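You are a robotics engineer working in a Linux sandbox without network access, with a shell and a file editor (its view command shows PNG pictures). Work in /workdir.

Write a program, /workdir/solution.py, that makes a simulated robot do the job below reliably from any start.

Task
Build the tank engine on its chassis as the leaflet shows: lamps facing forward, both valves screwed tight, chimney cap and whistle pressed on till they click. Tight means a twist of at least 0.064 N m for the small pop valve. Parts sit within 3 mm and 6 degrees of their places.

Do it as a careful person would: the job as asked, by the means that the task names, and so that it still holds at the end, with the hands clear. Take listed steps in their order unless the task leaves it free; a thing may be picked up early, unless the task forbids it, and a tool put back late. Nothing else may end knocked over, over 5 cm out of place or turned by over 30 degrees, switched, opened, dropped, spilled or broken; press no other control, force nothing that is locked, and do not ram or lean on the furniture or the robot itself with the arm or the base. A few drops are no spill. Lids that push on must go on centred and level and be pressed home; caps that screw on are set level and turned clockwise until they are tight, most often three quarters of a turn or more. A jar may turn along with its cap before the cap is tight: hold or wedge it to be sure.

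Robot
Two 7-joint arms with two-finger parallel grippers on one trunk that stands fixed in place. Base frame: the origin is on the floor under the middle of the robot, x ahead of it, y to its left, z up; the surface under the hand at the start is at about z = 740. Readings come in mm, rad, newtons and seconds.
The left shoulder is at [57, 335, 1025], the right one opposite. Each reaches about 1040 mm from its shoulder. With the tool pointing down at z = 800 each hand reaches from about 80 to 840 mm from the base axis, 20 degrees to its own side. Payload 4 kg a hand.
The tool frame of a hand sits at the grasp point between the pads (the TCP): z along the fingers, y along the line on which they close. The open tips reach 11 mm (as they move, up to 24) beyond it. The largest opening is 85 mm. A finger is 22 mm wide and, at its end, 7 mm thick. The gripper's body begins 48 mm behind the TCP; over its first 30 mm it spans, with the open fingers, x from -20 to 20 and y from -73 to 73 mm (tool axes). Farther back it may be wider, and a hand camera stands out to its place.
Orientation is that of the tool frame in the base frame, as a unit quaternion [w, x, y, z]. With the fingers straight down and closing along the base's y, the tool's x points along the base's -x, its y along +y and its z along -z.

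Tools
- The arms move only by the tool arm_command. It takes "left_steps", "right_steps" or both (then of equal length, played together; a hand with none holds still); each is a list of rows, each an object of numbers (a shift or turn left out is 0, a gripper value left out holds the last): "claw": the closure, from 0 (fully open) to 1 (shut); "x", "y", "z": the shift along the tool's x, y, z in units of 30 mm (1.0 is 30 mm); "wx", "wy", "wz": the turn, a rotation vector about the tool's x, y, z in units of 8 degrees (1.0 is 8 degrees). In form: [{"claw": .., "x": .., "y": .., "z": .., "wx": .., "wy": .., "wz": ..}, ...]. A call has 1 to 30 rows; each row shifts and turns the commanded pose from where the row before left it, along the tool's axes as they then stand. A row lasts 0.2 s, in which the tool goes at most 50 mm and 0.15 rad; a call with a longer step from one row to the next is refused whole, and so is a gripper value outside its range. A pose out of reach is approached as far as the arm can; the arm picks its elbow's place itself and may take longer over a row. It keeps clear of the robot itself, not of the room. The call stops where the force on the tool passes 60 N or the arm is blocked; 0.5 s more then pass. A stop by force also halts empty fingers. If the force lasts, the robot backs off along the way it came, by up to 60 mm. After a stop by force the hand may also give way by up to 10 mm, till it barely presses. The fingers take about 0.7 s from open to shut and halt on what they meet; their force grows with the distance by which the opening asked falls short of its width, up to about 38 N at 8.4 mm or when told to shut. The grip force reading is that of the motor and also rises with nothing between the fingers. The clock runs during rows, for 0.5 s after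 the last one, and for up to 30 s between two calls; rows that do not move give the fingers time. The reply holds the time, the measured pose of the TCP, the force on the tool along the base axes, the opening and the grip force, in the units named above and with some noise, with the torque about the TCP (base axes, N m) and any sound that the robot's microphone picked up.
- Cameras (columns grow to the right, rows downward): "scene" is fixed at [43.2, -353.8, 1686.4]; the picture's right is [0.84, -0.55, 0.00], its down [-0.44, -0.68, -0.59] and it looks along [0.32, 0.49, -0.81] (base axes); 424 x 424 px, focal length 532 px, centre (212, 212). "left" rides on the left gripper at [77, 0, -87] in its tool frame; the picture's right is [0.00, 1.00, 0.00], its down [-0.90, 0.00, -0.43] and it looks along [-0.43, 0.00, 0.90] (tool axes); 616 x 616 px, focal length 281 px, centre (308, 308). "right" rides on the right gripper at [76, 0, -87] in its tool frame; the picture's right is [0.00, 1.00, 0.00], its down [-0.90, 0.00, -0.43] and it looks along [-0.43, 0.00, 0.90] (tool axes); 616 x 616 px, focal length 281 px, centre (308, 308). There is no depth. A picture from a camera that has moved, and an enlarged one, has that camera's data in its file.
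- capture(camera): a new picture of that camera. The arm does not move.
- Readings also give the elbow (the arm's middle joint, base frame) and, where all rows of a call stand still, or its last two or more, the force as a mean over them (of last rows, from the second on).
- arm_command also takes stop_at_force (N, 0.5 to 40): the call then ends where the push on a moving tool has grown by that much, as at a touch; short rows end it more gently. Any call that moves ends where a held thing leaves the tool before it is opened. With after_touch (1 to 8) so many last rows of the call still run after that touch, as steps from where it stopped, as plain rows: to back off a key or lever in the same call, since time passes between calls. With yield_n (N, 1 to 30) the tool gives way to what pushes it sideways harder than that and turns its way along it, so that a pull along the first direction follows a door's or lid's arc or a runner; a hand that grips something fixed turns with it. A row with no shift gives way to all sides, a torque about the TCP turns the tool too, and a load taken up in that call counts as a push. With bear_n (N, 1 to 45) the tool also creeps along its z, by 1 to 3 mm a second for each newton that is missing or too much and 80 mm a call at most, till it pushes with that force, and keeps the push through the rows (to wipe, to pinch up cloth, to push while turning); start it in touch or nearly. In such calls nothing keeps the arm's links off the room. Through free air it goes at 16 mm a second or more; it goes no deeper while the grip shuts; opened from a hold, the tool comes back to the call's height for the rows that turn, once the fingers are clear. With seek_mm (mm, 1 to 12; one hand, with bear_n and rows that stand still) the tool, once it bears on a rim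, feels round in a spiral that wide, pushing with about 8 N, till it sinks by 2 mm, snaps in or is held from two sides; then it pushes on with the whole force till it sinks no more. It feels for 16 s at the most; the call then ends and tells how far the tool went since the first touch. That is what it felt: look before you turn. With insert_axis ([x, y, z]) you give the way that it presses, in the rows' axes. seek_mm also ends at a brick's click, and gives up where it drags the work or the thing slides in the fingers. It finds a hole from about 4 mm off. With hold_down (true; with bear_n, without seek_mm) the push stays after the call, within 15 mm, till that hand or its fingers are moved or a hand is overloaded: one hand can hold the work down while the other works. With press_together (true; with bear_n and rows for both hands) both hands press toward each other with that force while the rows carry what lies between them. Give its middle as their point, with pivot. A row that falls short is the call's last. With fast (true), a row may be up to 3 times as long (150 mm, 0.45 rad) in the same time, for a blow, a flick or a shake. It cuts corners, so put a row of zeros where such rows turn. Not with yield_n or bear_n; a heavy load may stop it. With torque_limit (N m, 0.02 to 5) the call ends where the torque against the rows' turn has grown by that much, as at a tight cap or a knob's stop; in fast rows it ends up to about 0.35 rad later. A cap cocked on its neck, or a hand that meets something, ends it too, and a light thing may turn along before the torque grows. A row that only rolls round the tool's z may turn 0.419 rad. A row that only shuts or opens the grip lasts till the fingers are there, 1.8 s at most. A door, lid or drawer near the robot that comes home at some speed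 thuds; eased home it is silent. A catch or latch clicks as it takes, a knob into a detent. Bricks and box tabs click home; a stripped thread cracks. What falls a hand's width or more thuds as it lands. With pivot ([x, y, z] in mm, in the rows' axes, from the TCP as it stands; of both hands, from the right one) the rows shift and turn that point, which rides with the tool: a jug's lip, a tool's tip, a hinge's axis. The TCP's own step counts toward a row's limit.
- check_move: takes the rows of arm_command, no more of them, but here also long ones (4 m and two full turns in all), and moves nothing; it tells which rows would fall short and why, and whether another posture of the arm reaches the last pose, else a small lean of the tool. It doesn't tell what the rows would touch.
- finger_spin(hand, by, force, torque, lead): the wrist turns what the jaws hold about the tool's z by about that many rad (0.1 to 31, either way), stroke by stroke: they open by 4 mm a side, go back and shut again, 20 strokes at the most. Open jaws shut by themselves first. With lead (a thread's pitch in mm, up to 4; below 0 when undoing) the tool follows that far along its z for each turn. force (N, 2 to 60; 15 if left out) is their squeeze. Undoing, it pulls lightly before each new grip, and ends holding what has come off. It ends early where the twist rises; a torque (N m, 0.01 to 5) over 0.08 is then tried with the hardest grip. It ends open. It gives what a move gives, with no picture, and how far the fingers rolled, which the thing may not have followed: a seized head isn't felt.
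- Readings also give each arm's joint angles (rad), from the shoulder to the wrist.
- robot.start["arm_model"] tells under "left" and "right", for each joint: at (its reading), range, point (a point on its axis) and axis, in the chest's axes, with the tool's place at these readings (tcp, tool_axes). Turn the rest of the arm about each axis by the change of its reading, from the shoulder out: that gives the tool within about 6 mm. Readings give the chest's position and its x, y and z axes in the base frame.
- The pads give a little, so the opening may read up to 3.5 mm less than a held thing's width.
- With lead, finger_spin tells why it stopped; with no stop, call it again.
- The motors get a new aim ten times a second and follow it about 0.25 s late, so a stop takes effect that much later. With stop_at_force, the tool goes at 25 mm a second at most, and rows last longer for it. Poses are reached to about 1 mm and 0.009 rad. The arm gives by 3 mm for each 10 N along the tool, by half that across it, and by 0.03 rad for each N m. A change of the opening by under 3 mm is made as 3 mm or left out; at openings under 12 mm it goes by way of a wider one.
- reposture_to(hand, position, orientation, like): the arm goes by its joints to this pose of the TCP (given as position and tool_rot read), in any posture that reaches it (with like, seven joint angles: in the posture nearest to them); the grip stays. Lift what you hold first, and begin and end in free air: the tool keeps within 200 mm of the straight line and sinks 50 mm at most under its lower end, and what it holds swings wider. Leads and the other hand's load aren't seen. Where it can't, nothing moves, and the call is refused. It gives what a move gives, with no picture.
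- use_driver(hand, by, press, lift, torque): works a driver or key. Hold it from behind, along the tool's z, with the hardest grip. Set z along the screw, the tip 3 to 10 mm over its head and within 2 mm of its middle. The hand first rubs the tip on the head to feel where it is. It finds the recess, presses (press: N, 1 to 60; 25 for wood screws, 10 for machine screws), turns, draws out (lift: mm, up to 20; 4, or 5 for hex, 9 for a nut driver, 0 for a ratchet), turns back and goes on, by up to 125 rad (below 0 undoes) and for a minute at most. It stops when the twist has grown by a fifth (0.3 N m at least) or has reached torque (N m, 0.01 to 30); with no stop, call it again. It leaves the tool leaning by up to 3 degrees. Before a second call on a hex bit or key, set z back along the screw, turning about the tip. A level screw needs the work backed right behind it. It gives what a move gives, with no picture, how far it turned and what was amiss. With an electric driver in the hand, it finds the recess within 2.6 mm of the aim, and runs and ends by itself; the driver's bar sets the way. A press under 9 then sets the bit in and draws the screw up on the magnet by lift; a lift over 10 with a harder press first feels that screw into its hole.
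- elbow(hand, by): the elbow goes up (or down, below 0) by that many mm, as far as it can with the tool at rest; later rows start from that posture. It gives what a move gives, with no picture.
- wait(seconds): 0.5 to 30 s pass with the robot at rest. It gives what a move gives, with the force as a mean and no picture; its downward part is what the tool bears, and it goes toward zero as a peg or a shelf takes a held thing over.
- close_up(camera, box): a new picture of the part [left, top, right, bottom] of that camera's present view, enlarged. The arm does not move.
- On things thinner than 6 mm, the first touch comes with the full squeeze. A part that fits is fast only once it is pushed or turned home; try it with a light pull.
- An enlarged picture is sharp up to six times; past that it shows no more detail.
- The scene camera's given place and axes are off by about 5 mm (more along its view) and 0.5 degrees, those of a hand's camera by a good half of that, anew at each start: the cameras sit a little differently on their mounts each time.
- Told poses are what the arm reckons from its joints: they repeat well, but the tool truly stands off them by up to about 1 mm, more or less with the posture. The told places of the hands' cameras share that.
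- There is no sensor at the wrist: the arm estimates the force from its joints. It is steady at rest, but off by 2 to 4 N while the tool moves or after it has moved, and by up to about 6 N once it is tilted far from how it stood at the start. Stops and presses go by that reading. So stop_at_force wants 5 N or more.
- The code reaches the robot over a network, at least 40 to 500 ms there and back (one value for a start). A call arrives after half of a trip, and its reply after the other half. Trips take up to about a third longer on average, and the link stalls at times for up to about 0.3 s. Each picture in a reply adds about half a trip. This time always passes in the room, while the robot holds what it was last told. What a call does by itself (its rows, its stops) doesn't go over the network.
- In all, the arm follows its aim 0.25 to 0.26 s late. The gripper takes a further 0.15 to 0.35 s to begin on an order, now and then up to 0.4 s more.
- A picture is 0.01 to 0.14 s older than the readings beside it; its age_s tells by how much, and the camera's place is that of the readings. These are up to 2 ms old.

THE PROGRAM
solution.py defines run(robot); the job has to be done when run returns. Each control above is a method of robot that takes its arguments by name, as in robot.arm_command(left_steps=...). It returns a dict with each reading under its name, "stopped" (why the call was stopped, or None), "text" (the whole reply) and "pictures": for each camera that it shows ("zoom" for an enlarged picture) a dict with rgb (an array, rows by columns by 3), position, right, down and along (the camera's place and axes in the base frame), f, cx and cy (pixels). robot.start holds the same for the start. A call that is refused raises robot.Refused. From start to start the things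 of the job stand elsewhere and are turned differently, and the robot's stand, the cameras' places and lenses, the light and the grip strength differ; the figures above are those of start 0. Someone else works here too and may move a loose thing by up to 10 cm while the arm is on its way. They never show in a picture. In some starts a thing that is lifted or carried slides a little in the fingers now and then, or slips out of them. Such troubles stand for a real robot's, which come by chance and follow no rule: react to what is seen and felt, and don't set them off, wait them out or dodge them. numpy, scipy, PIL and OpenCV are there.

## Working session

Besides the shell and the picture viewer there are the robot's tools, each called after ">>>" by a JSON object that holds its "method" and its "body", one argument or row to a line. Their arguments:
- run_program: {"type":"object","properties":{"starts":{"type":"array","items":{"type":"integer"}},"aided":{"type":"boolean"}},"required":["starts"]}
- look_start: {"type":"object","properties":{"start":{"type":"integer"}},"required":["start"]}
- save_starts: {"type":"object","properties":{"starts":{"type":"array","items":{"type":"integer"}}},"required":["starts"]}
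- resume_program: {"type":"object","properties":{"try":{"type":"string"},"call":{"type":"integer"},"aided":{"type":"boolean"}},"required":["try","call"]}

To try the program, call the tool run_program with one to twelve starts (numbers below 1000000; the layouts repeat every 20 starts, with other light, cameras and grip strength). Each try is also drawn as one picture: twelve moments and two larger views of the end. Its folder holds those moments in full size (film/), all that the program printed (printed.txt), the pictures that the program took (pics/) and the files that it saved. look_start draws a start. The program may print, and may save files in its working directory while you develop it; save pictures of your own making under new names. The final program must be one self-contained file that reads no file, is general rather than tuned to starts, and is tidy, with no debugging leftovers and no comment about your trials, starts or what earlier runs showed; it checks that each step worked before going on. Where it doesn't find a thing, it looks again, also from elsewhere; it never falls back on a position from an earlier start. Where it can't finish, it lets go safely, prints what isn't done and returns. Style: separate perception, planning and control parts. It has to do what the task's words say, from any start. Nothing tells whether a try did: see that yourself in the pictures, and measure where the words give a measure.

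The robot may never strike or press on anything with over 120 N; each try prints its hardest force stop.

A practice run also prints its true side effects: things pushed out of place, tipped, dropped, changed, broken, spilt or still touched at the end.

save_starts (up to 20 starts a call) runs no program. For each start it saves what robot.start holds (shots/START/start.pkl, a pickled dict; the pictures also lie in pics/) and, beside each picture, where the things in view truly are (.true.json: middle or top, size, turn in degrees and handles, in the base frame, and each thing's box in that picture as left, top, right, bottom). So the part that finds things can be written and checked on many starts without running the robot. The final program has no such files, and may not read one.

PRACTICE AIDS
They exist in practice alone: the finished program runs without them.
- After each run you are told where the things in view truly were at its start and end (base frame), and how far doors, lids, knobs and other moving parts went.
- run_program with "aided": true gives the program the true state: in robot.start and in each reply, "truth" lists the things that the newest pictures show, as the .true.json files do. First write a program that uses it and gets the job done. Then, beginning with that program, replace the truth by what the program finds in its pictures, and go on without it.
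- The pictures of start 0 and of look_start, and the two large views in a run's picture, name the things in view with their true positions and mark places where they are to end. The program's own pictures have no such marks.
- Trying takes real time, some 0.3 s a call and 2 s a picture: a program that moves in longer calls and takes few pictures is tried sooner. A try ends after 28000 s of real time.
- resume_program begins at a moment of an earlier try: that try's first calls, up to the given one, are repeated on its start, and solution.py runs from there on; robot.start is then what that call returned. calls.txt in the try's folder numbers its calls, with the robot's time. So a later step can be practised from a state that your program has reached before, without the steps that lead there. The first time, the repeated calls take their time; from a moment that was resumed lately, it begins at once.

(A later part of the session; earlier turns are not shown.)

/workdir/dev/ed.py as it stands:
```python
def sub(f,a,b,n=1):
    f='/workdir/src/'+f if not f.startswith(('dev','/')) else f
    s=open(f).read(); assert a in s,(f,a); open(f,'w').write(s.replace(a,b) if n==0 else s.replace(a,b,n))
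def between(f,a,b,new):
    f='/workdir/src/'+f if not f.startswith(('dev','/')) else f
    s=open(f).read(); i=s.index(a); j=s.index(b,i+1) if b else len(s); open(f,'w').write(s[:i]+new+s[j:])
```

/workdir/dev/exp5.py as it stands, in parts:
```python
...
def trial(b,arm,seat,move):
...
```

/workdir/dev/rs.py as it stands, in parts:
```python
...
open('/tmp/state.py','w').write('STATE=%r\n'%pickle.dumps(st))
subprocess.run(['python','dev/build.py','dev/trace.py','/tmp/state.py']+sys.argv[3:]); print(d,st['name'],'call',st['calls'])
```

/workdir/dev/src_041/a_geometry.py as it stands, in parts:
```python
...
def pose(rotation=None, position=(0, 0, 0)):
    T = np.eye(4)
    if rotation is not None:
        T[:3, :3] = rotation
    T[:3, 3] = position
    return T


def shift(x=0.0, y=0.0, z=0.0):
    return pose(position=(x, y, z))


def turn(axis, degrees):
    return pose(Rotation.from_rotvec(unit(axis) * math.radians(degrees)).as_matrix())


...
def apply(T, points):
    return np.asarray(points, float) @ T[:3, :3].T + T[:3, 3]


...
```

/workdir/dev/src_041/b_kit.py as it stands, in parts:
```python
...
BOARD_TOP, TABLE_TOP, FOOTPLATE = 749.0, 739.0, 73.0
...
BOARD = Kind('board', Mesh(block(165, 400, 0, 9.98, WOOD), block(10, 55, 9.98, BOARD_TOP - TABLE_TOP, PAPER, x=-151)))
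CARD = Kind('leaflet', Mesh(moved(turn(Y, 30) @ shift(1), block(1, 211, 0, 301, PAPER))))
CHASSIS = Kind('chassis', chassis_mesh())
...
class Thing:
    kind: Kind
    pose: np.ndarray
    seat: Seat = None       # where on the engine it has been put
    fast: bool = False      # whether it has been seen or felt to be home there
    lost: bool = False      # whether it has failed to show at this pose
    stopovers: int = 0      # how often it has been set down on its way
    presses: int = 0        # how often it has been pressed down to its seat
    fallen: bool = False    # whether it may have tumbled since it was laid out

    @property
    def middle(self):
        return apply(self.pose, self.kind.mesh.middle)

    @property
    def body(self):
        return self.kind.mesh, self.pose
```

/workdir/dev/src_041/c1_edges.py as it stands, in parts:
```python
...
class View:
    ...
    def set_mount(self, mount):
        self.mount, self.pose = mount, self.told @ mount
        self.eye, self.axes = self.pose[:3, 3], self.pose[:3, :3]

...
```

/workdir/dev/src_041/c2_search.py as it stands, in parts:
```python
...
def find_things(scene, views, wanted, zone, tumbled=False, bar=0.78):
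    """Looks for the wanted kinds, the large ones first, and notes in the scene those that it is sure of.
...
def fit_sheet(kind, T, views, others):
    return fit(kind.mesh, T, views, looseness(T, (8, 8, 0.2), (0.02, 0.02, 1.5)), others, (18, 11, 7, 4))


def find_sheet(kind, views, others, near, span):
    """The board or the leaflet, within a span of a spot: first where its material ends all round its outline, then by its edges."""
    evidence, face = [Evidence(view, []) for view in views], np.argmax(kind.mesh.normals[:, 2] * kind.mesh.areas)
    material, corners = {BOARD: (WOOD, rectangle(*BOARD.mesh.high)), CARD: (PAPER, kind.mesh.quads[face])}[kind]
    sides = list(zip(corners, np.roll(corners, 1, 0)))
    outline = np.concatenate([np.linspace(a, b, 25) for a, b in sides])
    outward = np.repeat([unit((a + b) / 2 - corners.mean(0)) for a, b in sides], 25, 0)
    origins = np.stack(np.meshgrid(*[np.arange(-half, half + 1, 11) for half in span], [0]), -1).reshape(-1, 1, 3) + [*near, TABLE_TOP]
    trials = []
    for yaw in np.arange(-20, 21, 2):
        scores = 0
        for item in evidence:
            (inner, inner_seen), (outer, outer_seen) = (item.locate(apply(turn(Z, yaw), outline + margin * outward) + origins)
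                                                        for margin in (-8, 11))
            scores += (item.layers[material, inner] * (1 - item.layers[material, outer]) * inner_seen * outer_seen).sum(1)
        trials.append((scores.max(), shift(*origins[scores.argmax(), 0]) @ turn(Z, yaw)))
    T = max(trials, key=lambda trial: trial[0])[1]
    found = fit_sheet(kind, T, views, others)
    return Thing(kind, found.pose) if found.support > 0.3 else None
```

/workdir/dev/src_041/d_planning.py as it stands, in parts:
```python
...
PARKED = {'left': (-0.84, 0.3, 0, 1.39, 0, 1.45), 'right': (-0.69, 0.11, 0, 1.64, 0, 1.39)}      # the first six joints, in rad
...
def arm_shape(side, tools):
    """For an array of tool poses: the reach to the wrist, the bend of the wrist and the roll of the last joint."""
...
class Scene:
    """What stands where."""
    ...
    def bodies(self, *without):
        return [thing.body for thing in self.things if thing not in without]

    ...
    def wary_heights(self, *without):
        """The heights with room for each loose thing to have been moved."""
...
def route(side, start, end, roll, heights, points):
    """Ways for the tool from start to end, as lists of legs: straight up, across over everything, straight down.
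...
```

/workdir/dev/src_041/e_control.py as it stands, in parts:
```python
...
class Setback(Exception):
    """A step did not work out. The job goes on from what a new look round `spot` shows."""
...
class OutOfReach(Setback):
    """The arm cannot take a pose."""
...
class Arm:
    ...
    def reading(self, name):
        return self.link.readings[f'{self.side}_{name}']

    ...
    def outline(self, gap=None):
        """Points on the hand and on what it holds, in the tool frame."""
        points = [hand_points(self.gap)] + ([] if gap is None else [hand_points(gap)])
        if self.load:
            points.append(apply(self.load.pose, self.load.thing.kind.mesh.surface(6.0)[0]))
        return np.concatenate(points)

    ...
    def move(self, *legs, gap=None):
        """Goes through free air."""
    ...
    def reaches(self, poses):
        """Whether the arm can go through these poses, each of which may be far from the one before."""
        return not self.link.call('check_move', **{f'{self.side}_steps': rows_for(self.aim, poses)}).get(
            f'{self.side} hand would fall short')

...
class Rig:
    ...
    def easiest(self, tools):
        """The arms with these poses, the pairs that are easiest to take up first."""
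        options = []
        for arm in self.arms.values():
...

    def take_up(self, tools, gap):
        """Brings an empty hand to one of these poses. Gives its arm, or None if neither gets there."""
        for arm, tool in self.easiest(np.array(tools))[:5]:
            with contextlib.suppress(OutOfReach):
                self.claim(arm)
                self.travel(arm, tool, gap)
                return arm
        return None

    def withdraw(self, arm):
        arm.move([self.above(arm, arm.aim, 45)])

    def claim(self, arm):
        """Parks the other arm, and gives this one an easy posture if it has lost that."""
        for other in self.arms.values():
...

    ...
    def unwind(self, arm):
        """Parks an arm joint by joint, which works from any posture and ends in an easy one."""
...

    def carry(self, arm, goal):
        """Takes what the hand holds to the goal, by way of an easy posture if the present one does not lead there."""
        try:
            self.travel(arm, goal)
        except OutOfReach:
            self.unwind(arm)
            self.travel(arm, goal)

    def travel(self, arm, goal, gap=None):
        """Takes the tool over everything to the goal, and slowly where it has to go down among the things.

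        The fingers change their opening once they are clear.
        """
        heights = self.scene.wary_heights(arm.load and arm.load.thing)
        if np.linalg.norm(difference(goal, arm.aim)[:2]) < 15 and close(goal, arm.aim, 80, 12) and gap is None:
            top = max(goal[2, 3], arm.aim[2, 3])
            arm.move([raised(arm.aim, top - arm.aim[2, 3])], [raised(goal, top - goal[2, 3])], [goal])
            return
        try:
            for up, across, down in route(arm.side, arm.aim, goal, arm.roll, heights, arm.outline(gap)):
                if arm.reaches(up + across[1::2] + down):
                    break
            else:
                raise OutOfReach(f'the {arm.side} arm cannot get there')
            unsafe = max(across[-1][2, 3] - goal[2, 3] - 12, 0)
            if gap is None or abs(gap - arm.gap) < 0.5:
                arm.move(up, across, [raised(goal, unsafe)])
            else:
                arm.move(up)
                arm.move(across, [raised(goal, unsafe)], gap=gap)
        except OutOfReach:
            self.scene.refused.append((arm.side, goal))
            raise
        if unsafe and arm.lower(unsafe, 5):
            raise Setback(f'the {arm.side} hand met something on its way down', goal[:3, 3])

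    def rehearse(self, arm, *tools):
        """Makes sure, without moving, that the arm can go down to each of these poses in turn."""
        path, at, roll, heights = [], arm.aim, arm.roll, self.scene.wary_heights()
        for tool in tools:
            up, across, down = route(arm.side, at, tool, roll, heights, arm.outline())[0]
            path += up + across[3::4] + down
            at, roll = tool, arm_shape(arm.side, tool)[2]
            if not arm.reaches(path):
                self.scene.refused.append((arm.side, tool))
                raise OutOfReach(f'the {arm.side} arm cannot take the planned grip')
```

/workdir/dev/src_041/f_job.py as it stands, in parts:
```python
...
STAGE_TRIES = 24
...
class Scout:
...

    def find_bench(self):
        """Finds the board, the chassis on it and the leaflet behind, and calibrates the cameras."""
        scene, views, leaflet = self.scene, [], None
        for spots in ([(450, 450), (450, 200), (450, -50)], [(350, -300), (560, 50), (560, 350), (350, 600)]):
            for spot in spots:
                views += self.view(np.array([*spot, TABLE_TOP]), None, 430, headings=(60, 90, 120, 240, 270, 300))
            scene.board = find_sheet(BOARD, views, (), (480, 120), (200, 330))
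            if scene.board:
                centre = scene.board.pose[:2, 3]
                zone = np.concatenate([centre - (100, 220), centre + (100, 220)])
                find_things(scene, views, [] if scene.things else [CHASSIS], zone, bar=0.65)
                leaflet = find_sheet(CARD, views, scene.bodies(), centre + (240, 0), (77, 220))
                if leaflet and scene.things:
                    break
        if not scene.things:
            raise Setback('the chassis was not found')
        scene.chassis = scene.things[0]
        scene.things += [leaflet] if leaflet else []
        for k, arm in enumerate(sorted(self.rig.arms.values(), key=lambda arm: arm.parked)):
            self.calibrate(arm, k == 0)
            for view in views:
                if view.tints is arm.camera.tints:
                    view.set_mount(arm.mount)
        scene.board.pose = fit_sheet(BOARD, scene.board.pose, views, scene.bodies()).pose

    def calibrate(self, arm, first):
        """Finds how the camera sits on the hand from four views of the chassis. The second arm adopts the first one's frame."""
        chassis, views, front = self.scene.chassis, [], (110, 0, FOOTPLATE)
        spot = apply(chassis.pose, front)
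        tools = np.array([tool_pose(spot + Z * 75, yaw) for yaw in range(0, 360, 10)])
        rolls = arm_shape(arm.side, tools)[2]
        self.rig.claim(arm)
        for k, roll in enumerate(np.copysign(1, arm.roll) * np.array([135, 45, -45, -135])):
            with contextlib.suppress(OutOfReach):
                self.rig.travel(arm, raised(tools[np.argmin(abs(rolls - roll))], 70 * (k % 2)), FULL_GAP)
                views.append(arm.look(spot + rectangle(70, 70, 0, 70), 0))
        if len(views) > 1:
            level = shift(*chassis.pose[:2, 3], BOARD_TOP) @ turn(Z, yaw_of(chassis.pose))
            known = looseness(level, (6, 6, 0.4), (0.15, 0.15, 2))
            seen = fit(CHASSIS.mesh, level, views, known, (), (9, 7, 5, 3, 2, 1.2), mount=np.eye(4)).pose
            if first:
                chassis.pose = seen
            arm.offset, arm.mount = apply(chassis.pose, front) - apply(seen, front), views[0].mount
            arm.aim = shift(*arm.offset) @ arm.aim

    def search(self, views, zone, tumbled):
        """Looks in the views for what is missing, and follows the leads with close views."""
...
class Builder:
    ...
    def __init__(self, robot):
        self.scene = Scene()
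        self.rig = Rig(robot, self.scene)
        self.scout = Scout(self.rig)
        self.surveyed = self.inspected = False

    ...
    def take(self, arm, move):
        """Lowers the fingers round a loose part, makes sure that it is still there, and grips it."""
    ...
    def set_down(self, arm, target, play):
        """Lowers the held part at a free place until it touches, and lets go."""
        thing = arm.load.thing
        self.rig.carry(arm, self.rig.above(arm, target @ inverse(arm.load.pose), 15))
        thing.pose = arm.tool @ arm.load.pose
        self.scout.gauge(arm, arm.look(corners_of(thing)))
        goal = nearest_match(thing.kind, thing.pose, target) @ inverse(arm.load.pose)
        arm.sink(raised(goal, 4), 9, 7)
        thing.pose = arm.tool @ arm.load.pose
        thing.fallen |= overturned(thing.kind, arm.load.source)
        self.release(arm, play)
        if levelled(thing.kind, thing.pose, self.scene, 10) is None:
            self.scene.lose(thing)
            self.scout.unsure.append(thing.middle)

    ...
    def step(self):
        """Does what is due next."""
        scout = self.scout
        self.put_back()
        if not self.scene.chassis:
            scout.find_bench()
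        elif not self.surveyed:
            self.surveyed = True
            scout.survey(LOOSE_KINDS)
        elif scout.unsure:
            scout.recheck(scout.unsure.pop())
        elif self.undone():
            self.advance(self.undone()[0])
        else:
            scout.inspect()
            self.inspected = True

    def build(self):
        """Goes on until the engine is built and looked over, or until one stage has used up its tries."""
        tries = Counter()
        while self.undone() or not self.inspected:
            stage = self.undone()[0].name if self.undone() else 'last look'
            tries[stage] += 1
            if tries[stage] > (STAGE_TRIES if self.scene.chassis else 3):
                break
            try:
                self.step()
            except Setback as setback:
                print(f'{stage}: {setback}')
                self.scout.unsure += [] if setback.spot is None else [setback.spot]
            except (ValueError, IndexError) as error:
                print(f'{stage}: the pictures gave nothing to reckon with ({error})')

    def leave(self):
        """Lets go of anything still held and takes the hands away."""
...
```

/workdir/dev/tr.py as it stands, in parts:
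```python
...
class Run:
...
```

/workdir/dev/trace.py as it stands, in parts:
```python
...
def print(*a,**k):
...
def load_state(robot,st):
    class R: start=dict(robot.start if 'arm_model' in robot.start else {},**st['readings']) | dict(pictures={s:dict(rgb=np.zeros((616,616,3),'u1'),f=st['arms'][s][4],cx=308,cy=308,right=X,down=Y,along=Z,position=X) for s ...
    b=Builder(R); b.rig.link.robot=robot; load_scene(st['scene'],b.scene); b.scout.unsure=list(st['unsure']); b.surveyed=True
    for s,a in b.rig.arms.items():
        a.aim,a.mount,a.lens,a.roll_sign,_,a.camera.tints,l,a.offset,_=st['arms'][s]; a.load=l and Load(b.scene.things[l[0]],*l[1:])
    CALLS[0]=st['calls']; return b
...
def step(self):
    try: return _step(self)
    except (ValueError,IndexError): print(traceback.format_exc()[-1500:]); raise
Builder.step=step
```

```bash
cd /workdir && cat > /tmp/e2.py <<'EOF'
exec(open('/workdir/dev/ed.py').read())
sub('e_control.py','''    @property
    def twisted(self):''','''    @property
    def at_ease(self):
        """Whether the arm is parked and has the posture in which it is put there joint by joint."""
        return self.parked and np.allclose(self.reading('joint angles')[:6], PARKED[self.side], rtol=0, atol=0.3)

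    @property
    def twisted(self):''')
between('e_control.py','    def take_up(','    def withdraw(','''    def take_up(self, tools, gap):
        """Brings an empty hand to one of these poses. Gives its arm, or None if neither gets there."""
        for go, (arm, tool) in itertools.product((self.travel, self.reach), self.easiest(np.array(tools))[:5]):
            with contextlib.suppress(OutOfReach):
                self.claim(arm)
                go(arm, tool, gap)
                return arm
        return None

''')
between('e_control.py','    def carry(','    def travel(','''    def reach(self, arm, goal, gap=None):
        """Takes the tool to the goal, by way of an easy posture if the present one does not lead there."""
        try:
            self.travel(arm, goal, gap)
        except OutOfReach:
            if arm.at_ease:
                raise
            self.unwind(arm)
            self.travel(arm, goal, gap)

''')
between('e_control.py','    def rehearse(',None,'''    def beyond_reach(self, arm, tools):
        """The first of these poses that the arm could not go down to if it took them in turn, or None. Nothing moves."""
        path, at, roll, heights = [], arm.aim, arm.roll, self.scene.wary_heights()
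        for tool in tools:
            up, across, down = route(arm.side, at, tool, roll, heights, arm.outline())[0]
            path += up + across[3::4] + down
            at, roll = tool, arm_shape(arm.side, tool)[2]
            if not arm.reaches(path):
                return tool
        return None

    def prepare(self, arm, *tools):
        """Claims an arm and sees to it that its posture leads to each of these poses in turn."""
        self.claim(arm)
        failed = self.beyond_reach(arm, tools)
        if failed is not None and not arm.at_ease:
            self.unwind(arm)
            failed = self.beyond_reach(arm, tools)
        if failed is not None:
            self.scene.refused.append((arm.side, failed))
            raise OutOfReach(f'the {arm.side} arm cannot take the planned grip')
''')
sub('f_job.py','''        self.rig.claim(arm)
        self.rig.rehearse(arm, push.start)''','''        self.rig.prepare(arm, push.start)''')
sub('f_job.py','''        rig.claim(arm)
        rig.rehearse(arm, move.take.tool, move.leave.tool)''','''        rig.prepare(arm, move.take.tool, move.leave.tool)''')
sub('f_job.py','rig.carry(','rig.reach(',0)
between('f_job.py','    def find_bench(','    def calibrate(','''    def overview(self, spots):
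        """Wide views from high over these spots."""
        headings = (60, 90, 120, 240, 270, 300)
        return [view for spot in spots for view in self.view(np.array([*spot, TABLE_TOP]), None, 430, headings=headings)]

    def find_bench(self):
        """Finds the board and the chassis on it, calibrates the cameras on that, and finds the leaflet."""
        scene, views = self.scene, []
        scene.things, scene.board, scene.chassis = [], None, None
        for spots in ([(450, 450), (450, 200), (450, -50)], [(350, -300), (560, 50), (560, 350), (350, 600)]):
            views += self.overview(spots)
            scene.board = Thing(BOARD, find_sheet(BOARD, views, (), (480, 120), (200, 330)).pose)
            centre = scene.board.pose[:2, 3]
            find_things(scene, views, [CHASSIS], np.concatenate([centre - (100, 220), centre + (100, 220)]), bar=0.65)
            if scene.things:
                break
            scene.board = None
        else:
            raise Setback('the chassis was not found')
        scene.chassis = scene.things[0]
        self.find_leaflet(views)
        for k, arm in enumerate(sorted(self.rig.arms.values(), key=lambda arm: arm.parked)):
            self.calibrate(arm, k == 0)
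            for view in views:
                if view.tints is arm.camera.tints:
                    view.set_mount(arm.mount)
        scene.board.pose = fit_sheet(BOARD, scene.board.pose, views, scene.bodies()).pose
        for ahead, aside in [(0, ()), (50, (-150, 150)), (100, (300, 0, -300))]:
            views += self.overview(centre + (ahead, y) for y in aside)
            if self.find_leaflet(views):
                break

    def find_leaflet(self, views):
        """Looks for the leaflet behind the board, where the hands have to keep clear of it, and tells whether it is there."""
        scene = self.scene
        found = find_sheet(CARD, views, [scene.chassis.body], scene.board.pose[:2, 3] + (240, 0), (77, 220))
        if found.support > 0.3:
            scene.things = [scene.chassis, Thing(CARD, found.pose)]
        return found.support > 0.3

''')
sub('f_job.py','''            arm.offset, arm.mount = apply(chassis.pose, front) - apply(seen, front), views[0].mount
            arm.aim = shift(*arm.offset) @ arm.aim
''','''            offset = apply(chassis.pose, front) - apply(seen, front)
            arm.offset, arm.aim, arm.mount = arm.offset + offset, shift(*offset) @ arm.aim, views[0].mount
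''')
sub('c2_search.py','''    T = max(trials, key=lambda trial: trial[0])[1]
    found = fit_sheet(kind, T, views, others)
    return Thing(kind, found.pose) if found.support > 0.3 else None''','''    return fit_sheet(kind, max(trials, key=lambda trial: trial[0])[1], views, others)''')
sub('c2_search.py','''"""The board or the leaflet, within a span of a spot: first where its material ends all round its outline, then by its edges."""''','''"""A fit of the board or the leaflet within a span of a spot: first where its material ends all round, then by its edges."""''')
sub('c2_search.py','''        scores = 0
        for item in evidence:
            (inner''','''        scores = np.zeros(len(origins))
        for item in evidence:
            (inner''')
sub('f_job.py','self.surveyed = self.inspected = False','self.calibrated = self.surveyed = self.inspected = False')
sub('f_job.py','''        if not self.scene.chassis:
            scout.find_bench()
''','''        if not self.calibrated:
            scout.find_bench()
            self.calibrated = True
''')
sub('f_job.py','(STAGE_TRIES if self.scene.chassis else 3)','(STAGE_TRIES if self.calibrated else 4)')
sub('dev/trace.py','b.surveyed=True','b.surveyed=b.calibrated=True')
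EOF
python /tmp/e2.py; grep -n "CARD" src/b_kit.py; grep -n "rehearse\|carry(" src/*.py dev/*.py; grep -n -A8 "^CARD" src/b_kit.py; for d in runs/0{28,36,38,40,41}_*; do echo -n "$(basename $d):"; grep "fit_sheet" $d/trace.txt | awk '{printf " %s %s", substr($3,1,1), $(NF-1)}'; echo; done
```

```text
108:CARD = Kind('leaflet', Mesh(moved(turn(Y, 30) @ shift(1), block(1, 211, 0, 301, PAPER))))
dev/lab.py:27:    b.rig.carry(arm,A); b.rig.travel(other,B,85)
108:CARD = Kind('leaflet', Mesh(moved(turn(Y, 30) @ shift(1), block(1, 211, 0, 301, PAPER))))
109-CHASSIS = Kind('chassis', chassis_mesh())
110-RACK = Kind('rack', Mesh(block(42.6, 13.1, 0, 10, BEECH), *[moved(shift(x), lathe([(4.7, 10.02), (0, 10.02)], BROWN))
111-                                                           for x in (-22.5, 22.5)]), folds=2)
112-TANK = Kind('side tank', tank_mesh(), box_pinches(62, 13, 0, 40, penalties=(None, 0, 12)), count=2)
113-BOILER = Kind('boiler', boiler_mesh(), (Pinch(1, 54, (-5, 0, 46), (22, 0, 0)), Pinch(0, 20, (26, 0, 82), (0, 0, 6), 25)))
114-SMOKEBOX = Kind('smokebox', smokebox_mesh(), (Pinch(1, 58, (0, 0, 46), (22, 0, 0)), Pinch(0, 50, (1, 0, 46), (0, 15, 15), 12)))
115-VALVE = Kind('valve', Mesh(lathe([(0, 0), (3, 0), (3.7, 0.7), (3.7, 8)], BRASS), rod(8.15, 8, 20.05, BRASS, 6),
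116-                           lathe([(5.45, 20.05), (4.45, 23.15), (5.45, 29.05), (1.1, 29.05), (1.1, 33.05), (0, 33.05)], BRASS)),
028_start21: b 0.37 l 0.59 b 0.67
028_start22: b 0.58 l 0.53 b 0.68
028_start23: b 0.45 l 0.46 b 0.54
028_start24: b 0.39 l 0.44 b 0.58
028_start50: b 0.59 l 0.50 b 0.70
028_start54: b 0.54 l 0.73 b 0.65
028_start55: b 0.57 l 0.58 b 0.60
028_start56: b 0.50 l 0.41 b 0.58
036_start25: b 0.52 l 0.16 b 0.42 l 0.58 b 0.60
036_start26: b 0.39 l 0.61 b 0.59
036_start27: b 0.43 l 0.81 b 0.62
036_start28: b 0.65 l 0.48 b 0.75
036_start29: b 0.42 l 0.65 b 0.66
036_start31: b 0.22 b 0.34 l 0.42 b 0.64
036_start32: b 0.34 l 0.45 b 0.43
036_start33: b 0.72 l 0.70 b 0.69
038_start40: b 0.44 l 0.37 b 0.61
038_start57: b 0.55 l 0.82 b 0.63
038_start58: b 0.49 l 0.48 b 0.62
038_start59: b 0.74 l 0.19 b 0.66 l 0.63 b 0.68
038_start61: b 0.35 l 0.56 b 0.63
038_start64: b 0.53 l 0.69 b 0.60
038_start70: b 0.67 l 0.67 b 0.76
038_start72: b 0.48 l 0.80 b 0.68
040_start41: b 0.44 l 0.22 b 0.32 l 0.59 b 0.43 l 0.22 b 0.30 b 0.43 l 0.21 b 0.30 l 0.60
040_start42: b 0.60 l 0.49 b 0.65
040_start43: b 0.61 l 0.54 b 0.67
040_start46: b 0.41 l 0.54 b 0.56
040_start49: b 0.43 l 0.68 b 0.68
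040_start74: b 0.43 l 0.67 b 0.51
040_start80: b 0.35 l 0.58 b 0.63
040_start84: b 0.48 l 0.75 b 0.66
041_start41: b 0.43 l 0.72 b 0.72
041_start45: b 0.62 l 0.20 b 0.57 l 0.56 b 0.65
041_start47: b 0.66 l 0.63 b 0.58
041_start48: b 0.51 l 0.56 b 0.68
041_start51: b 0.67 l 0.82 b 0.69
041_start52: b 0.67 l 0.65 b 0.66
041_start53: b 0.59 l 0.63 b 0.68
041_start75: b 0.51 l 0.55 b 0.64
041_start76: b 0.53 l 0.51 b 0.69
041_start77: b 0.41 l 0.16 b 0.28 f views,
041_start78: b 0.51 l 0.68 b 0.65
041_start79: b 0.69 l 0.44 b 0.66
```

```bash
cd /workdir && cat > /tmp/t5.py <<'EOF'
import sys
exec(open('/workdir/dev/tr.py').read())
for d in sys.argv[1:]:
    r=Run(d); r.tints={'left':[],'right':[]}
    n=min(i for i,v in r.views.items() if v['by']=='calibrate')
    last={v['side']:v['mount'] for i,v in sorted(r.views.items())}
    views=[r.view(i,np.eye(4)) for i in range(3)]
    s=Scene(); f=find_sheet(BOARD,views,(),(480,120),(200,330)); s.board=Thing(BOARD,f.pose); c=f.pose[:2,3]
    find_things(s,views,[CHASSIS],np.concatenate([c-(100,220),c+(100,220)]),bar=.65)
    l0=find_sheet(CARD,views,s.bodies(),c+(240,0),(77,220))
    views=[r.view(i,last[r.views[i]['side']]) for i in range(n)]
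    out=[]
    for vs in [views[:3]]+([views] if n>3 else []):
        l=find_sheet(CARD,vs,s.bodies(),c+(240,0),(77,220)); out+=[l.pose[:2,3].round(),round(l.support,2)]
    print(d[-11:],c.round(),'%.2f'%f.support,[t.middle.round() for t in s.things],'leaf',l0.pose[:2,3].round(),round(l0.support,2),*out,flush=True)
EOF
export OMP_NUM_THREADS=1 OPENBLAS_NUM_THREADS=1
python /tmp/t5.py runs/036_start{25,26,31,32} runs/038_start{40,59,61} > /tmp/c1.txt 2>&1 &
python /tmp/t5.py runs/040_start80 runs/041_start{41,45,77,79,75,53} > /tmp/c2.txt 2>&1; wait; cat /tmp/c1.txt /tmp/c2.txt
```

```text
036_start25 [548. 151.] 0.52 [array([513., 152., 795.])] leaf [855.  90.] 0.16 [851.  85.] 0.22 [811. 271.] 0.59
036_start26 [453. 148.] 0.39 [array([416., 151., 785.])] leaf [714. 169.] 0.61 [717. 169.] 0.47
036_start31 [499. 148.] 0.22 [array([467., 151., 783.])] leaf [714.  56.] 0.69 [719.  54.] 0.82 [719.  54.] 0.6
036_start32 [553. 203.] 0.34 [array([519., 203., 793.])] leaf [825. 276.] 0.45 [817. 274.] 0.44
038_start40 [396. 203.] 0.44 [array([379., 239., 789.])] leaf [621. 212.] 0.37 [621. 210.] 0.4
038_start59 [501. 199.] 0.74 [array([466., 199., 790.])] leaf [688. 410.] 0.19 [745. 100.] 0.42 [745. 100.] 0.61
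038_start61 [497. 197.] 0.35 [array([462., 198., 788.])] leaf [755. 229.] 0.56 [758. 230.] 0.52
040_start80 [404. 196.] 0.35 [array([385., 235., 788.])] leaf [621. 208.] 0.58 [622. 211.] 0.44
041_start41 [503. 203.] 0.43 [array([469., 200., 782.])] leaf [755. 228.] 0.72 [759. 229.] 0.61
041_start45 [550. 153.] 0.62 [array([515., 153., 789.])] leaf [863.  88.] 0.2 [772. 268.] 0.24 [813. 270.] 0.67
041_start77 [546. 193.] 0.41 [array([512., 196., 799.])] leaf [704. 410.] 0.16 [704. 410.] 0.16 [830. 199.] 0.5
041_start79 [500. 198.] 0.69 [array([465., 198., 790.])] leaf [748.  95.] 0.44 [744.  96.] 0.48
041_start75 [453. 207.] 0.51 [array([417., 207., 788.])] leaf [679. 231.] 0.55 [677. 225.] 0.47
041_start53 [501. 153.] 0.59 [array([466., 153., 789.])] leaf [774. 116.] 0.63 [773. 113.] 0.66
```

```bash
cd /workdir && cat > /tmp/e3.py <<'EOF'
exec(open('/workdir/dev/ed.py').read())
sub('f_job.py','''            except (ValueError, IndexError) as error:
                print(f'{stage}: the pictures gave nothing to reckon with ({error})')''','''            except Exception as error:      # a step that fails in an unforeseen way is tried anew like any other
                print(f'{stage}: {error!r}')''')
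sub('dev/trace.py','except (ValueError,IndexError): print','except Setback: raise\n    except Exception: print')
EOF
python /tmp/e3.py; grep -n "== \[4\]" runs/041_start53/trace.txt; awk '/== \[4\]/{f=1} f{print} /== \[7\]/{exit}' runs/041_start53/trace.txt | cut -c1-200 | head -110
```

```text
245:== [4] rear valve  call 173
== [4] rear valve  call 173
  plan valve right cost 57 w 16.2 take[7 p4.0 yaw 35 lean 15] leave[21 p4.0 yaw -60 lean 75] tip [3.5 -0.0 21.6] to [466 193 917] 2.8s
   #175 arm_ l n17  t271 [349.6 655.3 1078.1] F [1 2 0] q[-0.3 0.4 0.8 1.4 -0.3 1.5 1.1] g 66.1 0.1  
   #179 arm_ r n30  t279 [353.9 59.5 832.8] F [1 -1 1] q[0.6 0.7 -0.6 1.9 0.9 0.6 1.8] g 24.5 0.0  
   #180 arm_ r n3  t280 [354.6 86.9 820.5] F [0 -1 2] q g 24.5 0.1  
   #181 arm_ r n1 stop=8.0 t281 [354.8 86.9 819.6] F [-0 -1 2] q g 24.5 0.1  
  fine valve s0.92 g0.91 m1.38
  read valve [378.7 103.0 756.0] yaw -145 tilt 90 s0.92 g0.91 m1.38 
  fit[106] confirm valve [40] at [378.8 103.0 755.9] d [0.1 0.0 -0.1] [-0.0 0.0 -0.0] sup 0.90 n641 
   #183 arm_ r n1  t283 [357.1 88.3 819.6] F [0 -2 2] q g 24.5 0.1  
   #184 arm_ r n8 stop=8.0 t285 [357.5 88.6 790.0] F [1 -1 2] q g 24.5 0.1  
   #185 arm_ r n3 stop=8.0 t286 [356.4 87.6 781.6] F [1 -0 1] q g 24.5 0.2  
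   #186 arm_ r n2 stop=8.0 t288 [356.7 88.1 776.5] F [0 -0 2] q g 24.5 0.0  
  fine valve s0.90 g0.74 m1.27
  fit[107] confirm valve [41] at [378.2 103.1 756.1] d [-0.1 -0.0 0.0] [-0.0 0.0 0.0] sup 0.86 n323 
   #188 arm_ r n1  t289 [356.8 88.1 776.6] F [0 -1 2] q g 16.1 18.4  
   #190 arm_ r n23  t295 [476.7 176.9 965.8] F [-1 -6 0] q[-0.0 1.4 -1.2 1.1 -0.2 1.0 1.7] g 14.0 14.1  
  fit[108] fitted valve [42] at [464.5 196.4 939.3] d [-1.4 2.6 0.7] [4.9 2.8 -0.1] sup 0.35 n432 
  fit[109] fitted valve [42] at [465.7 195.2 941.5] d [-0.2 1.5 2.9] [1.0 0.8 -0.2] sup 0.53 n458 
  fit[110] fitted valve [42] at [468.5 189.3 940.7] d [-0.3 0.7 2.8] [1.2 1.4 -0.3] sup 0.31 n494 
  fit[111] fitted valve [42] at [465.6 195.3 941.5] d [2.5 -3.1 0.8] [-10.9 -5.9 -0.5] sup 0.53 n452 
  fit[112] fitted valve [42] at [467.0 193.0 931.1] d [1.1 -0.7 -1.5] [-1.7 -1.6 -0.1] sup 0.29 n458 
  fit[113] fitted valve [42] at [469.4 189.5 931.3] d [0.6 0.8 -0.6] [0.2 -0.3 -0.2] sup 0.33 n461 
  fit[114] fitted valve [42] at [461.8 201.2 936.4] d [-1.3 2.7 1.7] [5.6 2.7 -0.1] sup 0.33 n378 
  fit[115] seen_place boiler [42] at [464.9 131.9 822.0] d [-0.8 1.4 0.0] [0.0 0.0 0.0] sup 0.73 n132 
   #192 arm_ r n2  t297 [476.1 176.6 959.5] F [-1 -5 2] q g 14.0 14.3  
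  fit[116] fitted valve [43] at [465.6 194.7 934.8] d [0.2 0.1 -0.0] [-0.0 0.0 -0.1] sup 0.53 n460 
  fit[117] fitted valve [43] at [465.5 195.0 934.3] d [0.0 0.4 -0.6] [-0.2 -0.2 -0.0] sup 0.55 n459 
  fit[118] fitted valve [43] at [465.4 195.0 933.9] d [-2.6 4.9 0.2] [11.4 6.6 0.2] sup 0.54 n464 
  fit[119] fitted valve [43] at [465.4 195.2 934.1] d [2.4 -3.5 -3.0] [-12.0 -7.1 -0.2] sup 0.55 n456 
  fit[120] fitted valve [43] at [465.2 195.9 925.5] d [-0.2 1.3 -3.3] [1.3 0.4 -0.1] sup 0.35 n422 
  fit[121] fitted valve [43] at [469.2 189.3 931.0] d [1.1 -0.8 3.3] [-3.7 -2.8 0.1] sup 0.36 n488 
  fit[122] fitted valve [43] at [461.9 201.4 928.8] d [-1.1 2.7 -2.3] [5.1 2.5 -0.2] sup 0.31 n375 
  fit[123] seen_place boiler [43] at [465.0 132.0 822.0] d [-0.4 1.1 0.0] [0.0 0.0 0.0] sup 0.75 n130 
   #194 arm_ r n1  t298 [476.1 176.6 959.5] F [-1 -4 2] q g 14.0 13.6  
   #195 arm_ r n4 stop=8.0 t300 [476.2 176.4 946.1] F [-1 -6 0] q g 14.0 13.8  
   #196 arm_ r n3 stop=8.0 t301 [476.1 176.6 938.1] F [0 -5 0] q g 14.0 14.1  
   #197 arm_ r n2 stop=8.0 t302 [474.6 177.1 932.2] F [-0 -4 2] q g 14.0 13.6  
   #198 arm_ r n9 stop=8.0 t304 [475.4 176.8 932.1] F [-0 -4 1] q g 14.0 14.4 row 5: TOUCH 
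   #199 arm_ r n9 stop=14.0 t307 [476.1 175.6 925.8] F [-0 -5 0] q g 14.0 13.7 row 9: TOUCH 
**   PUT rear valve [ 0.6 -1.   4.9]
   #200 arm_ r n1  t308 [475.2 175.9 926.1] F [0 -6 1] q g 24.5 0.0  
   #201 arm_ r n3  t309 [475.4 176.6 971.3] F [-0 -5 -1] q g 24.5 0.0  
  fit[125] measure valve [44] at [464.2 194.4 894.0] d [-0.4 -0.2 -4.1] [1.1 0.7 7.4] sup 0.35 n456 
  fit[126] measure valve [44] at [464.6 194.7 895.3] d [0.1 -0.0 -2.8] [0.8 0.4 -2.0] sup 0.34 n558 
  pres astray valve 0.56
   #204 arm_ r n19  t315 [333.8 -553.7 1078.7] F [0 0 2] q[-1.3 0.2 -0.7 1.6 0.1 1.4 1.6] g 24.5 0.0  
   #206 arm_ l n14  t319 [478.9 307.9 993.6] F [0 -1 1] q[-0.0 0.4 0.2 1.6 -0.5 1.3 2.1] g 85.0 0.1  
   #209 arm_ l n7  t322 [401.1 290.7 993.4] F [1 -0 -0] q[0.1 0.0 0.3 2.1 -0.5 0.9 1.5] g 85.0 0.1  
   #212 arm_ l n17  t327 [412.7 90.3 994.0] F [1 1 -0] q[1.2 0.4 0.5 1.6 0.2 1.3 -1.9] g 85.0 0.0  
  fit[128] measure valve [45, 46, 47] at [465.5 193.7 896.3] d [-0.1 0.2 -2.0] [1.1 0.2 -1.0] sup 0.30 n1147 
  fit[129] measure valve [45, 46, 47] at [465.5 193.7 896.8] d [-0.1 0.3 -1.5] [0.5 -0.5 2.8] sup 0.30 n1224 
  pres astray valve 0.46
** The rear valve is not on its seat.
   #215 arm_ l n19  t335 [421.0 349.4 965.9] F [1 2 0] q[-0.8 0.3 -0.6 1.9 -0.3 1.0 1.8] g 85.0 0.0  
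   #218 arm_ l n14  t340 [319.6 122.6 965.2] F [1 0 1] q[0.5 0.2 -0.6 2.1 0.6 1.0 -1.9] g 85.0 0.1  
   #221 arm_ l n18  t345 [352.5 654.7 1079.8] F [-0 -1 -0] q[-0.5 0.3 0.5 1.4 -0.2 1.5 -1.6] g 85.0 0.1  
   #223 arm_ r n16  t349 [509.8 38.6 964.0] F [0 -1 1] q[0.1 0.8 -0.9 1.3 0.3 1.1 1.0] g 84.7 0.0  
  fit[131] measure side tank [48, 49, 50] at [506.5 149.5 823.3] d [-0.8 -0.3 1.0] [-0.6 -0.2 0.7] sup 0.49 n441 
  pres astray side tank 0.96
  fit[133] measure boiler [49, 50] at [465.8 130.6 822.8] d [0.4 0.0 0.7] [-0.5 -0.1 -0.1] sup 0.57 n639 
  pres astray boiler 0.96
  fit[135] measure side tank [48, 49, 50] at [422.7 150.2 822.6] d [-0.6 0.7 0.3] [-0.4 0.6 0.1] sup 0.43 n761 
  pres astray side tank 0.89
  fit[138] tilted_fit valve [48, 49, 50] at [466.2 192.8 896.7] d [0.8 -0.7 0.7] [-1.9 -4.3 12.2] sup 0.23 n966 
  fit[139] tilted_fit valve [48, 49, 50] at [466.6 192.6 896.9] d [1.2 -0.8 0.8] [-1.2 -5.4 -7.6] sup 0.26 n971 
  fit[140] tilted_fit valve [50, 49] at [466.3 153.3 896.6] d [1.0 -0.2 0.5] [0.4 -3.1 0.9] sup 0.28 n586 
  fit[141] tilted_fit valve [48, 49, 50] at [590.0 173.8 753.5] d [0.1 -2.4 1.6] [-9.1 19.1 8.5] sup 0.38 n410 
  fit[142] tilted_fit valve [48, 49, 50] at [588.3 172.2 757.8] d [1.0 -1.6 -9.0] [8.7 -31.3 1.1] sup 0.48 n434 
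  fit[143] tilted_fit valve [48, 49, 50] at [617.3 167.9 762.8] d [3.8 2.5 -5.9] [-8.2 16.8 0.9] sup 0.38 n447 
  fit[144] tilted_fit valve [48, 49, 50] at [620.1 166.5 754.8] d [1.3 2.1 1.7] [-3.7 1.3 13.1] sup 0.22 n445 
  fit[145] tilted_fit valve [48, 49, 50] at [614.2 169.1 749.3] d [0.7 -0.4 -1.8] [1.4 1.1 -6.4] sup 0.23 n384 
  fit[146] scrutiny valve [48] at [587.9 172.1 757.5] d [-0.3 -0.1 -0.3] [0.1 0.9 0.2] sup 0.57 n172 
  fit[147] scrutiny valve [49] at [588.5 171.9 758.0] d [0.2 -0.3 0.2] [0.3 0.3 0.4] sup 0.53 n105 
  fit[148] scrutiny valve [50] at [588.8 172.4 757.8] d [0.6 0.2 -0.1] [0.2 0.2 -0.4] sup 0.56 n157 
  fit[149] scrutiny valve [48] at [616.4 166.7 756.4] d [-1.4 -1.1 -0.3] [-0.2 -0.3 -0.2] sup 0.44 n178 
  fit[150] scrutiny valve [49] at [617.9 167.6 756.8] d [0.1 -0.2 -0.0] [0.1 0.1 0.2] sup 0.37 n99 
  fit[151] scrutiny valve [50] at [617.4 167.9 756.7] d [-0.3 0.2 -0.1] [-0.1 -0.1 -0.4] sup 0.39 n162 
  READ valve [604.6 169.7 758.6] yaw 51 up [-0.51 0.86 0.05] s0.45 g0.85 M0.89 
find[2] views [48, 50] of 1 NOT [] leads [] 4s
== [5] rear valve  call 224
   #226 arm_ r n17  t360 [490.9 192.8 937.8] F [1 -1 2] q[1.0 0.9 -0.0 0.9 0.4 1.2 -1.4] g 84.7 0.1  
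   #229 arm_ r n7  t362 [502.7 114.2 938.9] F [1 -1 1] q[0.7 0.6 -0.3 1.4 0.5 0.8 -0.7] g 84.7 0.0  
   #232 arm_ r n17  t367 [334.6 -555.3 1077.4] F [1 0 2] q[-0.4 0.1 0.3 1.6 -0.0 1.4 -0.6] g 84.7 0.1  
   #234 arm_ l n30  t374 [621.5 328.0 907.2] F [0 -1 -1] q[-0.3 0.9 -0.5 0.9 0.1 1.5 1.4] g 85.0 0.1  
   #235 arm_ l n7  t376 [679.0 256.3 870.1] F [1 2 -1] q[-0.1 1.2 -0.6 0.5 0.3 1.7 2.1] g 85.0 0.0  
  fit[152] scrutiny valve [52] at [590.4 173.2 757.4] d [0.2 0.0 -0.3] [0.1 -0.1 0.0] sup 0.78 n493 
  fit[153] scrutiny valve [51] at [590.5 173.3 757.4] d [0.2 0.1 -0.3] [0.0 -0.1 0.1] sup 0.74 n448 
  fit[154] scrutiny valve [53] at [590.0 173.1 757.5] d [-0.3 -0.1 -0.3] [0.1 0.0 -0.2] sup 0.83 n504 
  fit[155] scrutiny valve [53] at [619.7 169.7 756.7] d [-0.8 -0.1 0.1] [0.3 -0.0 0.6] sup 0.42 n483 
  fit[156] scrutiny valve [52] at [619.9 170.1 756.7] d [-0.6 0.3 0.0] [-0.1 -0.5 0.5] sup 0.34 n513 
  fit[157] scrutiny valve [51] at [619.6 170.1 756.5] d [-0.9 0.3 -0.1] [-0.2 -0.7 0.4] sup 0.32 n508 
  READ valve [606.6 170.8 757.7] yaw 52 up [-0.50 0.87 0.00] s0.69 g0.91 M1.15 
  plan valve left cost 44 w 16.2 take[3 p4.0 yaw 172 lean 0] leave[38 p4.0 yaw 75 lean 90] tip [3.5 -6.1 19.6] to [465 193 917] 1.2s
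   #240 arm_ l n1  t381 [679.6 257.0 879.7] F [1 0 -1] q g 85.0 0.2  
   #241 arm_ l n18  t385 [608.9 170.2 864.8] F [0 0 0] q[0.2 0.8 -0.1 1.3 0.1 1.1 -0.2] g 24.5 0.1  
   #242 arm_ l n10 stop=8.0 t388 [608.5 171.1 819.6] F [-1 -1 -2] q g 24.5 0.0  
  fine valve s0.91 g0.97 m1.39
  read valve [590.4 172.3 756.0] yaw 51 tilt 90 s0.91 g0.97 m1.39 
  fit[158] confirm valve [54] at [590.4 172.3 755.9] d [-0.1 0.0 -0.1] [0.0 -0.0 0.0] sup 0.87 n645 
   #244 arm_ l n1  t390 [609.1 169.3 819.8] F [-0 -2 -1] q g 24.5 0.1  
   #245 arm_ l n9 stop=8.0 t392 [609.5 169.3 787.3] F [1 0 0] q g 24.5 0.1  
   #246 arm_ l n2 stop=8.0 t393 [609.8 169.8 780.1] F [1 1 -0] q g 24.5 0.1  
   #247 arm_ l n2 stop=8.0 t394 [609.2 169.4 773.1] F [-0 0 -0] q g 24.1 0.1  
  fine valve s0.92 g0.57 m1.21
  fit[159] confirm valve [55] at [590.1 172.5 755.9] d [-0.0 0.0 -0.1] [-0.0 -0.1 -0.0] sup 0.89 n646 
   #249 arm_ l n1  t396 [609.3 169.4 773.6] F [-1 1 -0] q g 16.1 18.6  
   #251 arm_ l n23  t402 [469.2 210.7 958.1] F [5 -2 -2] q[-0.9 1.4 -1.1 1.6 -0.3 1.3 2.0] g 16.1 18.6  
  fit[160] fitted valve [56] at [465.1 192.9 938.9] d [0.3 -1.1 0.2] [-0.4 0.1 0.3] sup 0.82 n466 
  fit[161] seen_place boiler [56] at [465.5 130.6 821.9] d [0.1 -0.4 -0.2] [0.1 0.0 -0.0] sup 0.55 n126 
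```

```bash
cd /workdir && cat > /tmp/t6.py <<'EOF'
import re,glob
from collections import Counter
for d in sorted(glob.glob('/workdir/runs/0[234]*_start*/trace.txt')):
    if int(d.split('/')[-2][:3])<27 or 29<=int(d.split('/')[-2][:3])<=35: continue
    L=open(d).read().split('\n'); plan=None; g0=None; done=False
    for i,l in enumerate(L):
        if l.startswith('  plan'): plan=l; g0=None; done=False
        m=re.search(r' g ([\d.]+) ([\d.]+)',l)
        if m and plan and not done:
            g,f=map(float,m.groups())
            if f>6 and g0 is None: g0=g
            elif g0 is not None and f<3: done=True
            elif g0 is not None and abs(g-g0)>0.8:
                nxt=[x[:70] for x in L[i:i+70] if x.startswith('**')][:3]
                print(d.split('/')[-2],plan[7:110],'|',g0,g,f,l[8:22],nxt); done=True
EOF
python /tmp/t6.py
```

```text
027_start30 valve right cost 29 w 16.2 take[14 p4.0 yaw 4 lean 0] leave[2 p4.0 yaw 135 lean 0] tip [2.2 3.9 8.4] to | 16.0 14.0 30.0 repo r n0 like ['** front valve: the right arm cannot get there', '** front valve: the valve is not where it was']
027_start30 chimney cap right cost 3 w 25.0 take[1 p4.0 yaw -20 lean 0] leave[0 p4.0 yaw -105 lean 0] tip [-0.0 0.0 | 22.2 21.1 25.7 arm_ r n8 stop ['**   PUT chimney cap [0.4 0.5 1.2]', '**   PRESS True 1 0.9', '**   PUT bunker [ 0.1  0.2 -0.4]']
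028_start50 valve left cost 85 w 16.2 take[16 p4.0 yaw 79 lean 30] leave[38 p4.0 yaw 15 lean 60] tip [-1.3 -0.0 11. | 15.9 14.4 24.2 arm_ l n20  t5 ['**   PUT front valve [0.4 0.3 4.5]', '**   SPIN True 4.6', '**   SPIN False 3.0']
028_start55 valve right cost 54 w 16.2 take[21 p4.0 yaw -90 lean 60] leave[13 p4.0 yaw 0 lean 30] tip [-2.7 -2.7 9. | 15.8 14.0 39.7 arm_ r n22  t6 ['**   PUT front valve [-0.4  0.7  7.2]', '**   PUT front valve [1.7 0.1 3.4]', '**   SPIN False 2.6']
028_start56 chimney cap left cost 2 w 25.0 take[0 p4.0 yaw 114 lean 0] leave[1 p4.0 yaw 135 lean 0] tip [-0.0 -0.0  | 22.3 21.2 20.7 arm_ l n7 stop ['**   PUT chimney cap [ 0.4 -0.4  0.6]', '**   PRESS True 1 0.8', '**   PUT bunker [ 0.2 -0.3 -0.3]']
036_start28 valve right cost 54 w 16.2 take[22 p4.0 yaw -90 lean 60] leave[13 p4.0 yaw 120 lean 30] tip [-3.9 -0.0  | 16.1 14.0 16.8 arm_ r n9 stop ['**   PUT front valve [-0.4 -0.4  2.5]', '**   SPIN False 2.2', '**   SPIN True 1.3']
036_start32 valve left cost 44 w 16.2 take[1 p4.0 yaw -167 lean 0] leave[37 p4.0 yaw 90 lean 90] tip [6.0 0.0 19.6] | 16.0 14.0 27.2 arm_ l n5 stop ['**   PUT rear valve [ 0.5 -0.  10.5]', '**   PUT rear valve [-0.3  1.5  6.5]', '**   PUT rear valve [-0.3 -1.4 10.3]']
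038_start64 valve right cost 65 w 16.2 take[29 p4.0 yaw -172 lean 60] leave[12 p4.0 yaw 0 lean 30] tip [-4.4 -0.0 1 | 16.0 14.3 30.0 arm_ r n29  t3 ['**   PUT rear valve [-0.9  0.2  7.2]', '**   PUT rear valve [ 0.8 -0.   7.6]', '**   PUT rear valve [-2.1 -0.2  3.6]']
038_start70 valve left cost 94 w 16.2 take[27 p4.0 yaw 79 lean 30] leave[37 p4.0 yaw 15 lean 60] tip [-1.3 0.0 11.7 | 16.1 14.0 30.3 arm_ l n20  t6 ['**   PUT front valve [0.7 0.3 5.9]', '**   SPIN False 2.5', '**   SPIN True 1.2']
041_start53 valve right cost 57 w 16.2 take[7 p4.0 yaw 35 lean 15] leave[21 p4.0 yaw -60 lean 75] tip [3.5 -0.0 21. | 16.1 14.0 14.1 arm_ r n23  t2 ['**   PUT rear valve [ 0.6 -1.   4.9]', '** The rear valve is not on its seat.']
041_start53 valve right cost 61 w 16.2 take[7 p4.0 yaw -180 lean 15] leave[27 p4.0 yaw -165 lean 75] tip [2.8 0.0 1 | 16.1 14.3 16.8 arm_ r n19  t6 ['**   PUT front valve [-0.6  0.2  9.2]', '**   PUT front valve [-1.3 -0.8  5.5]', '**   SPIN False 2.6']
```

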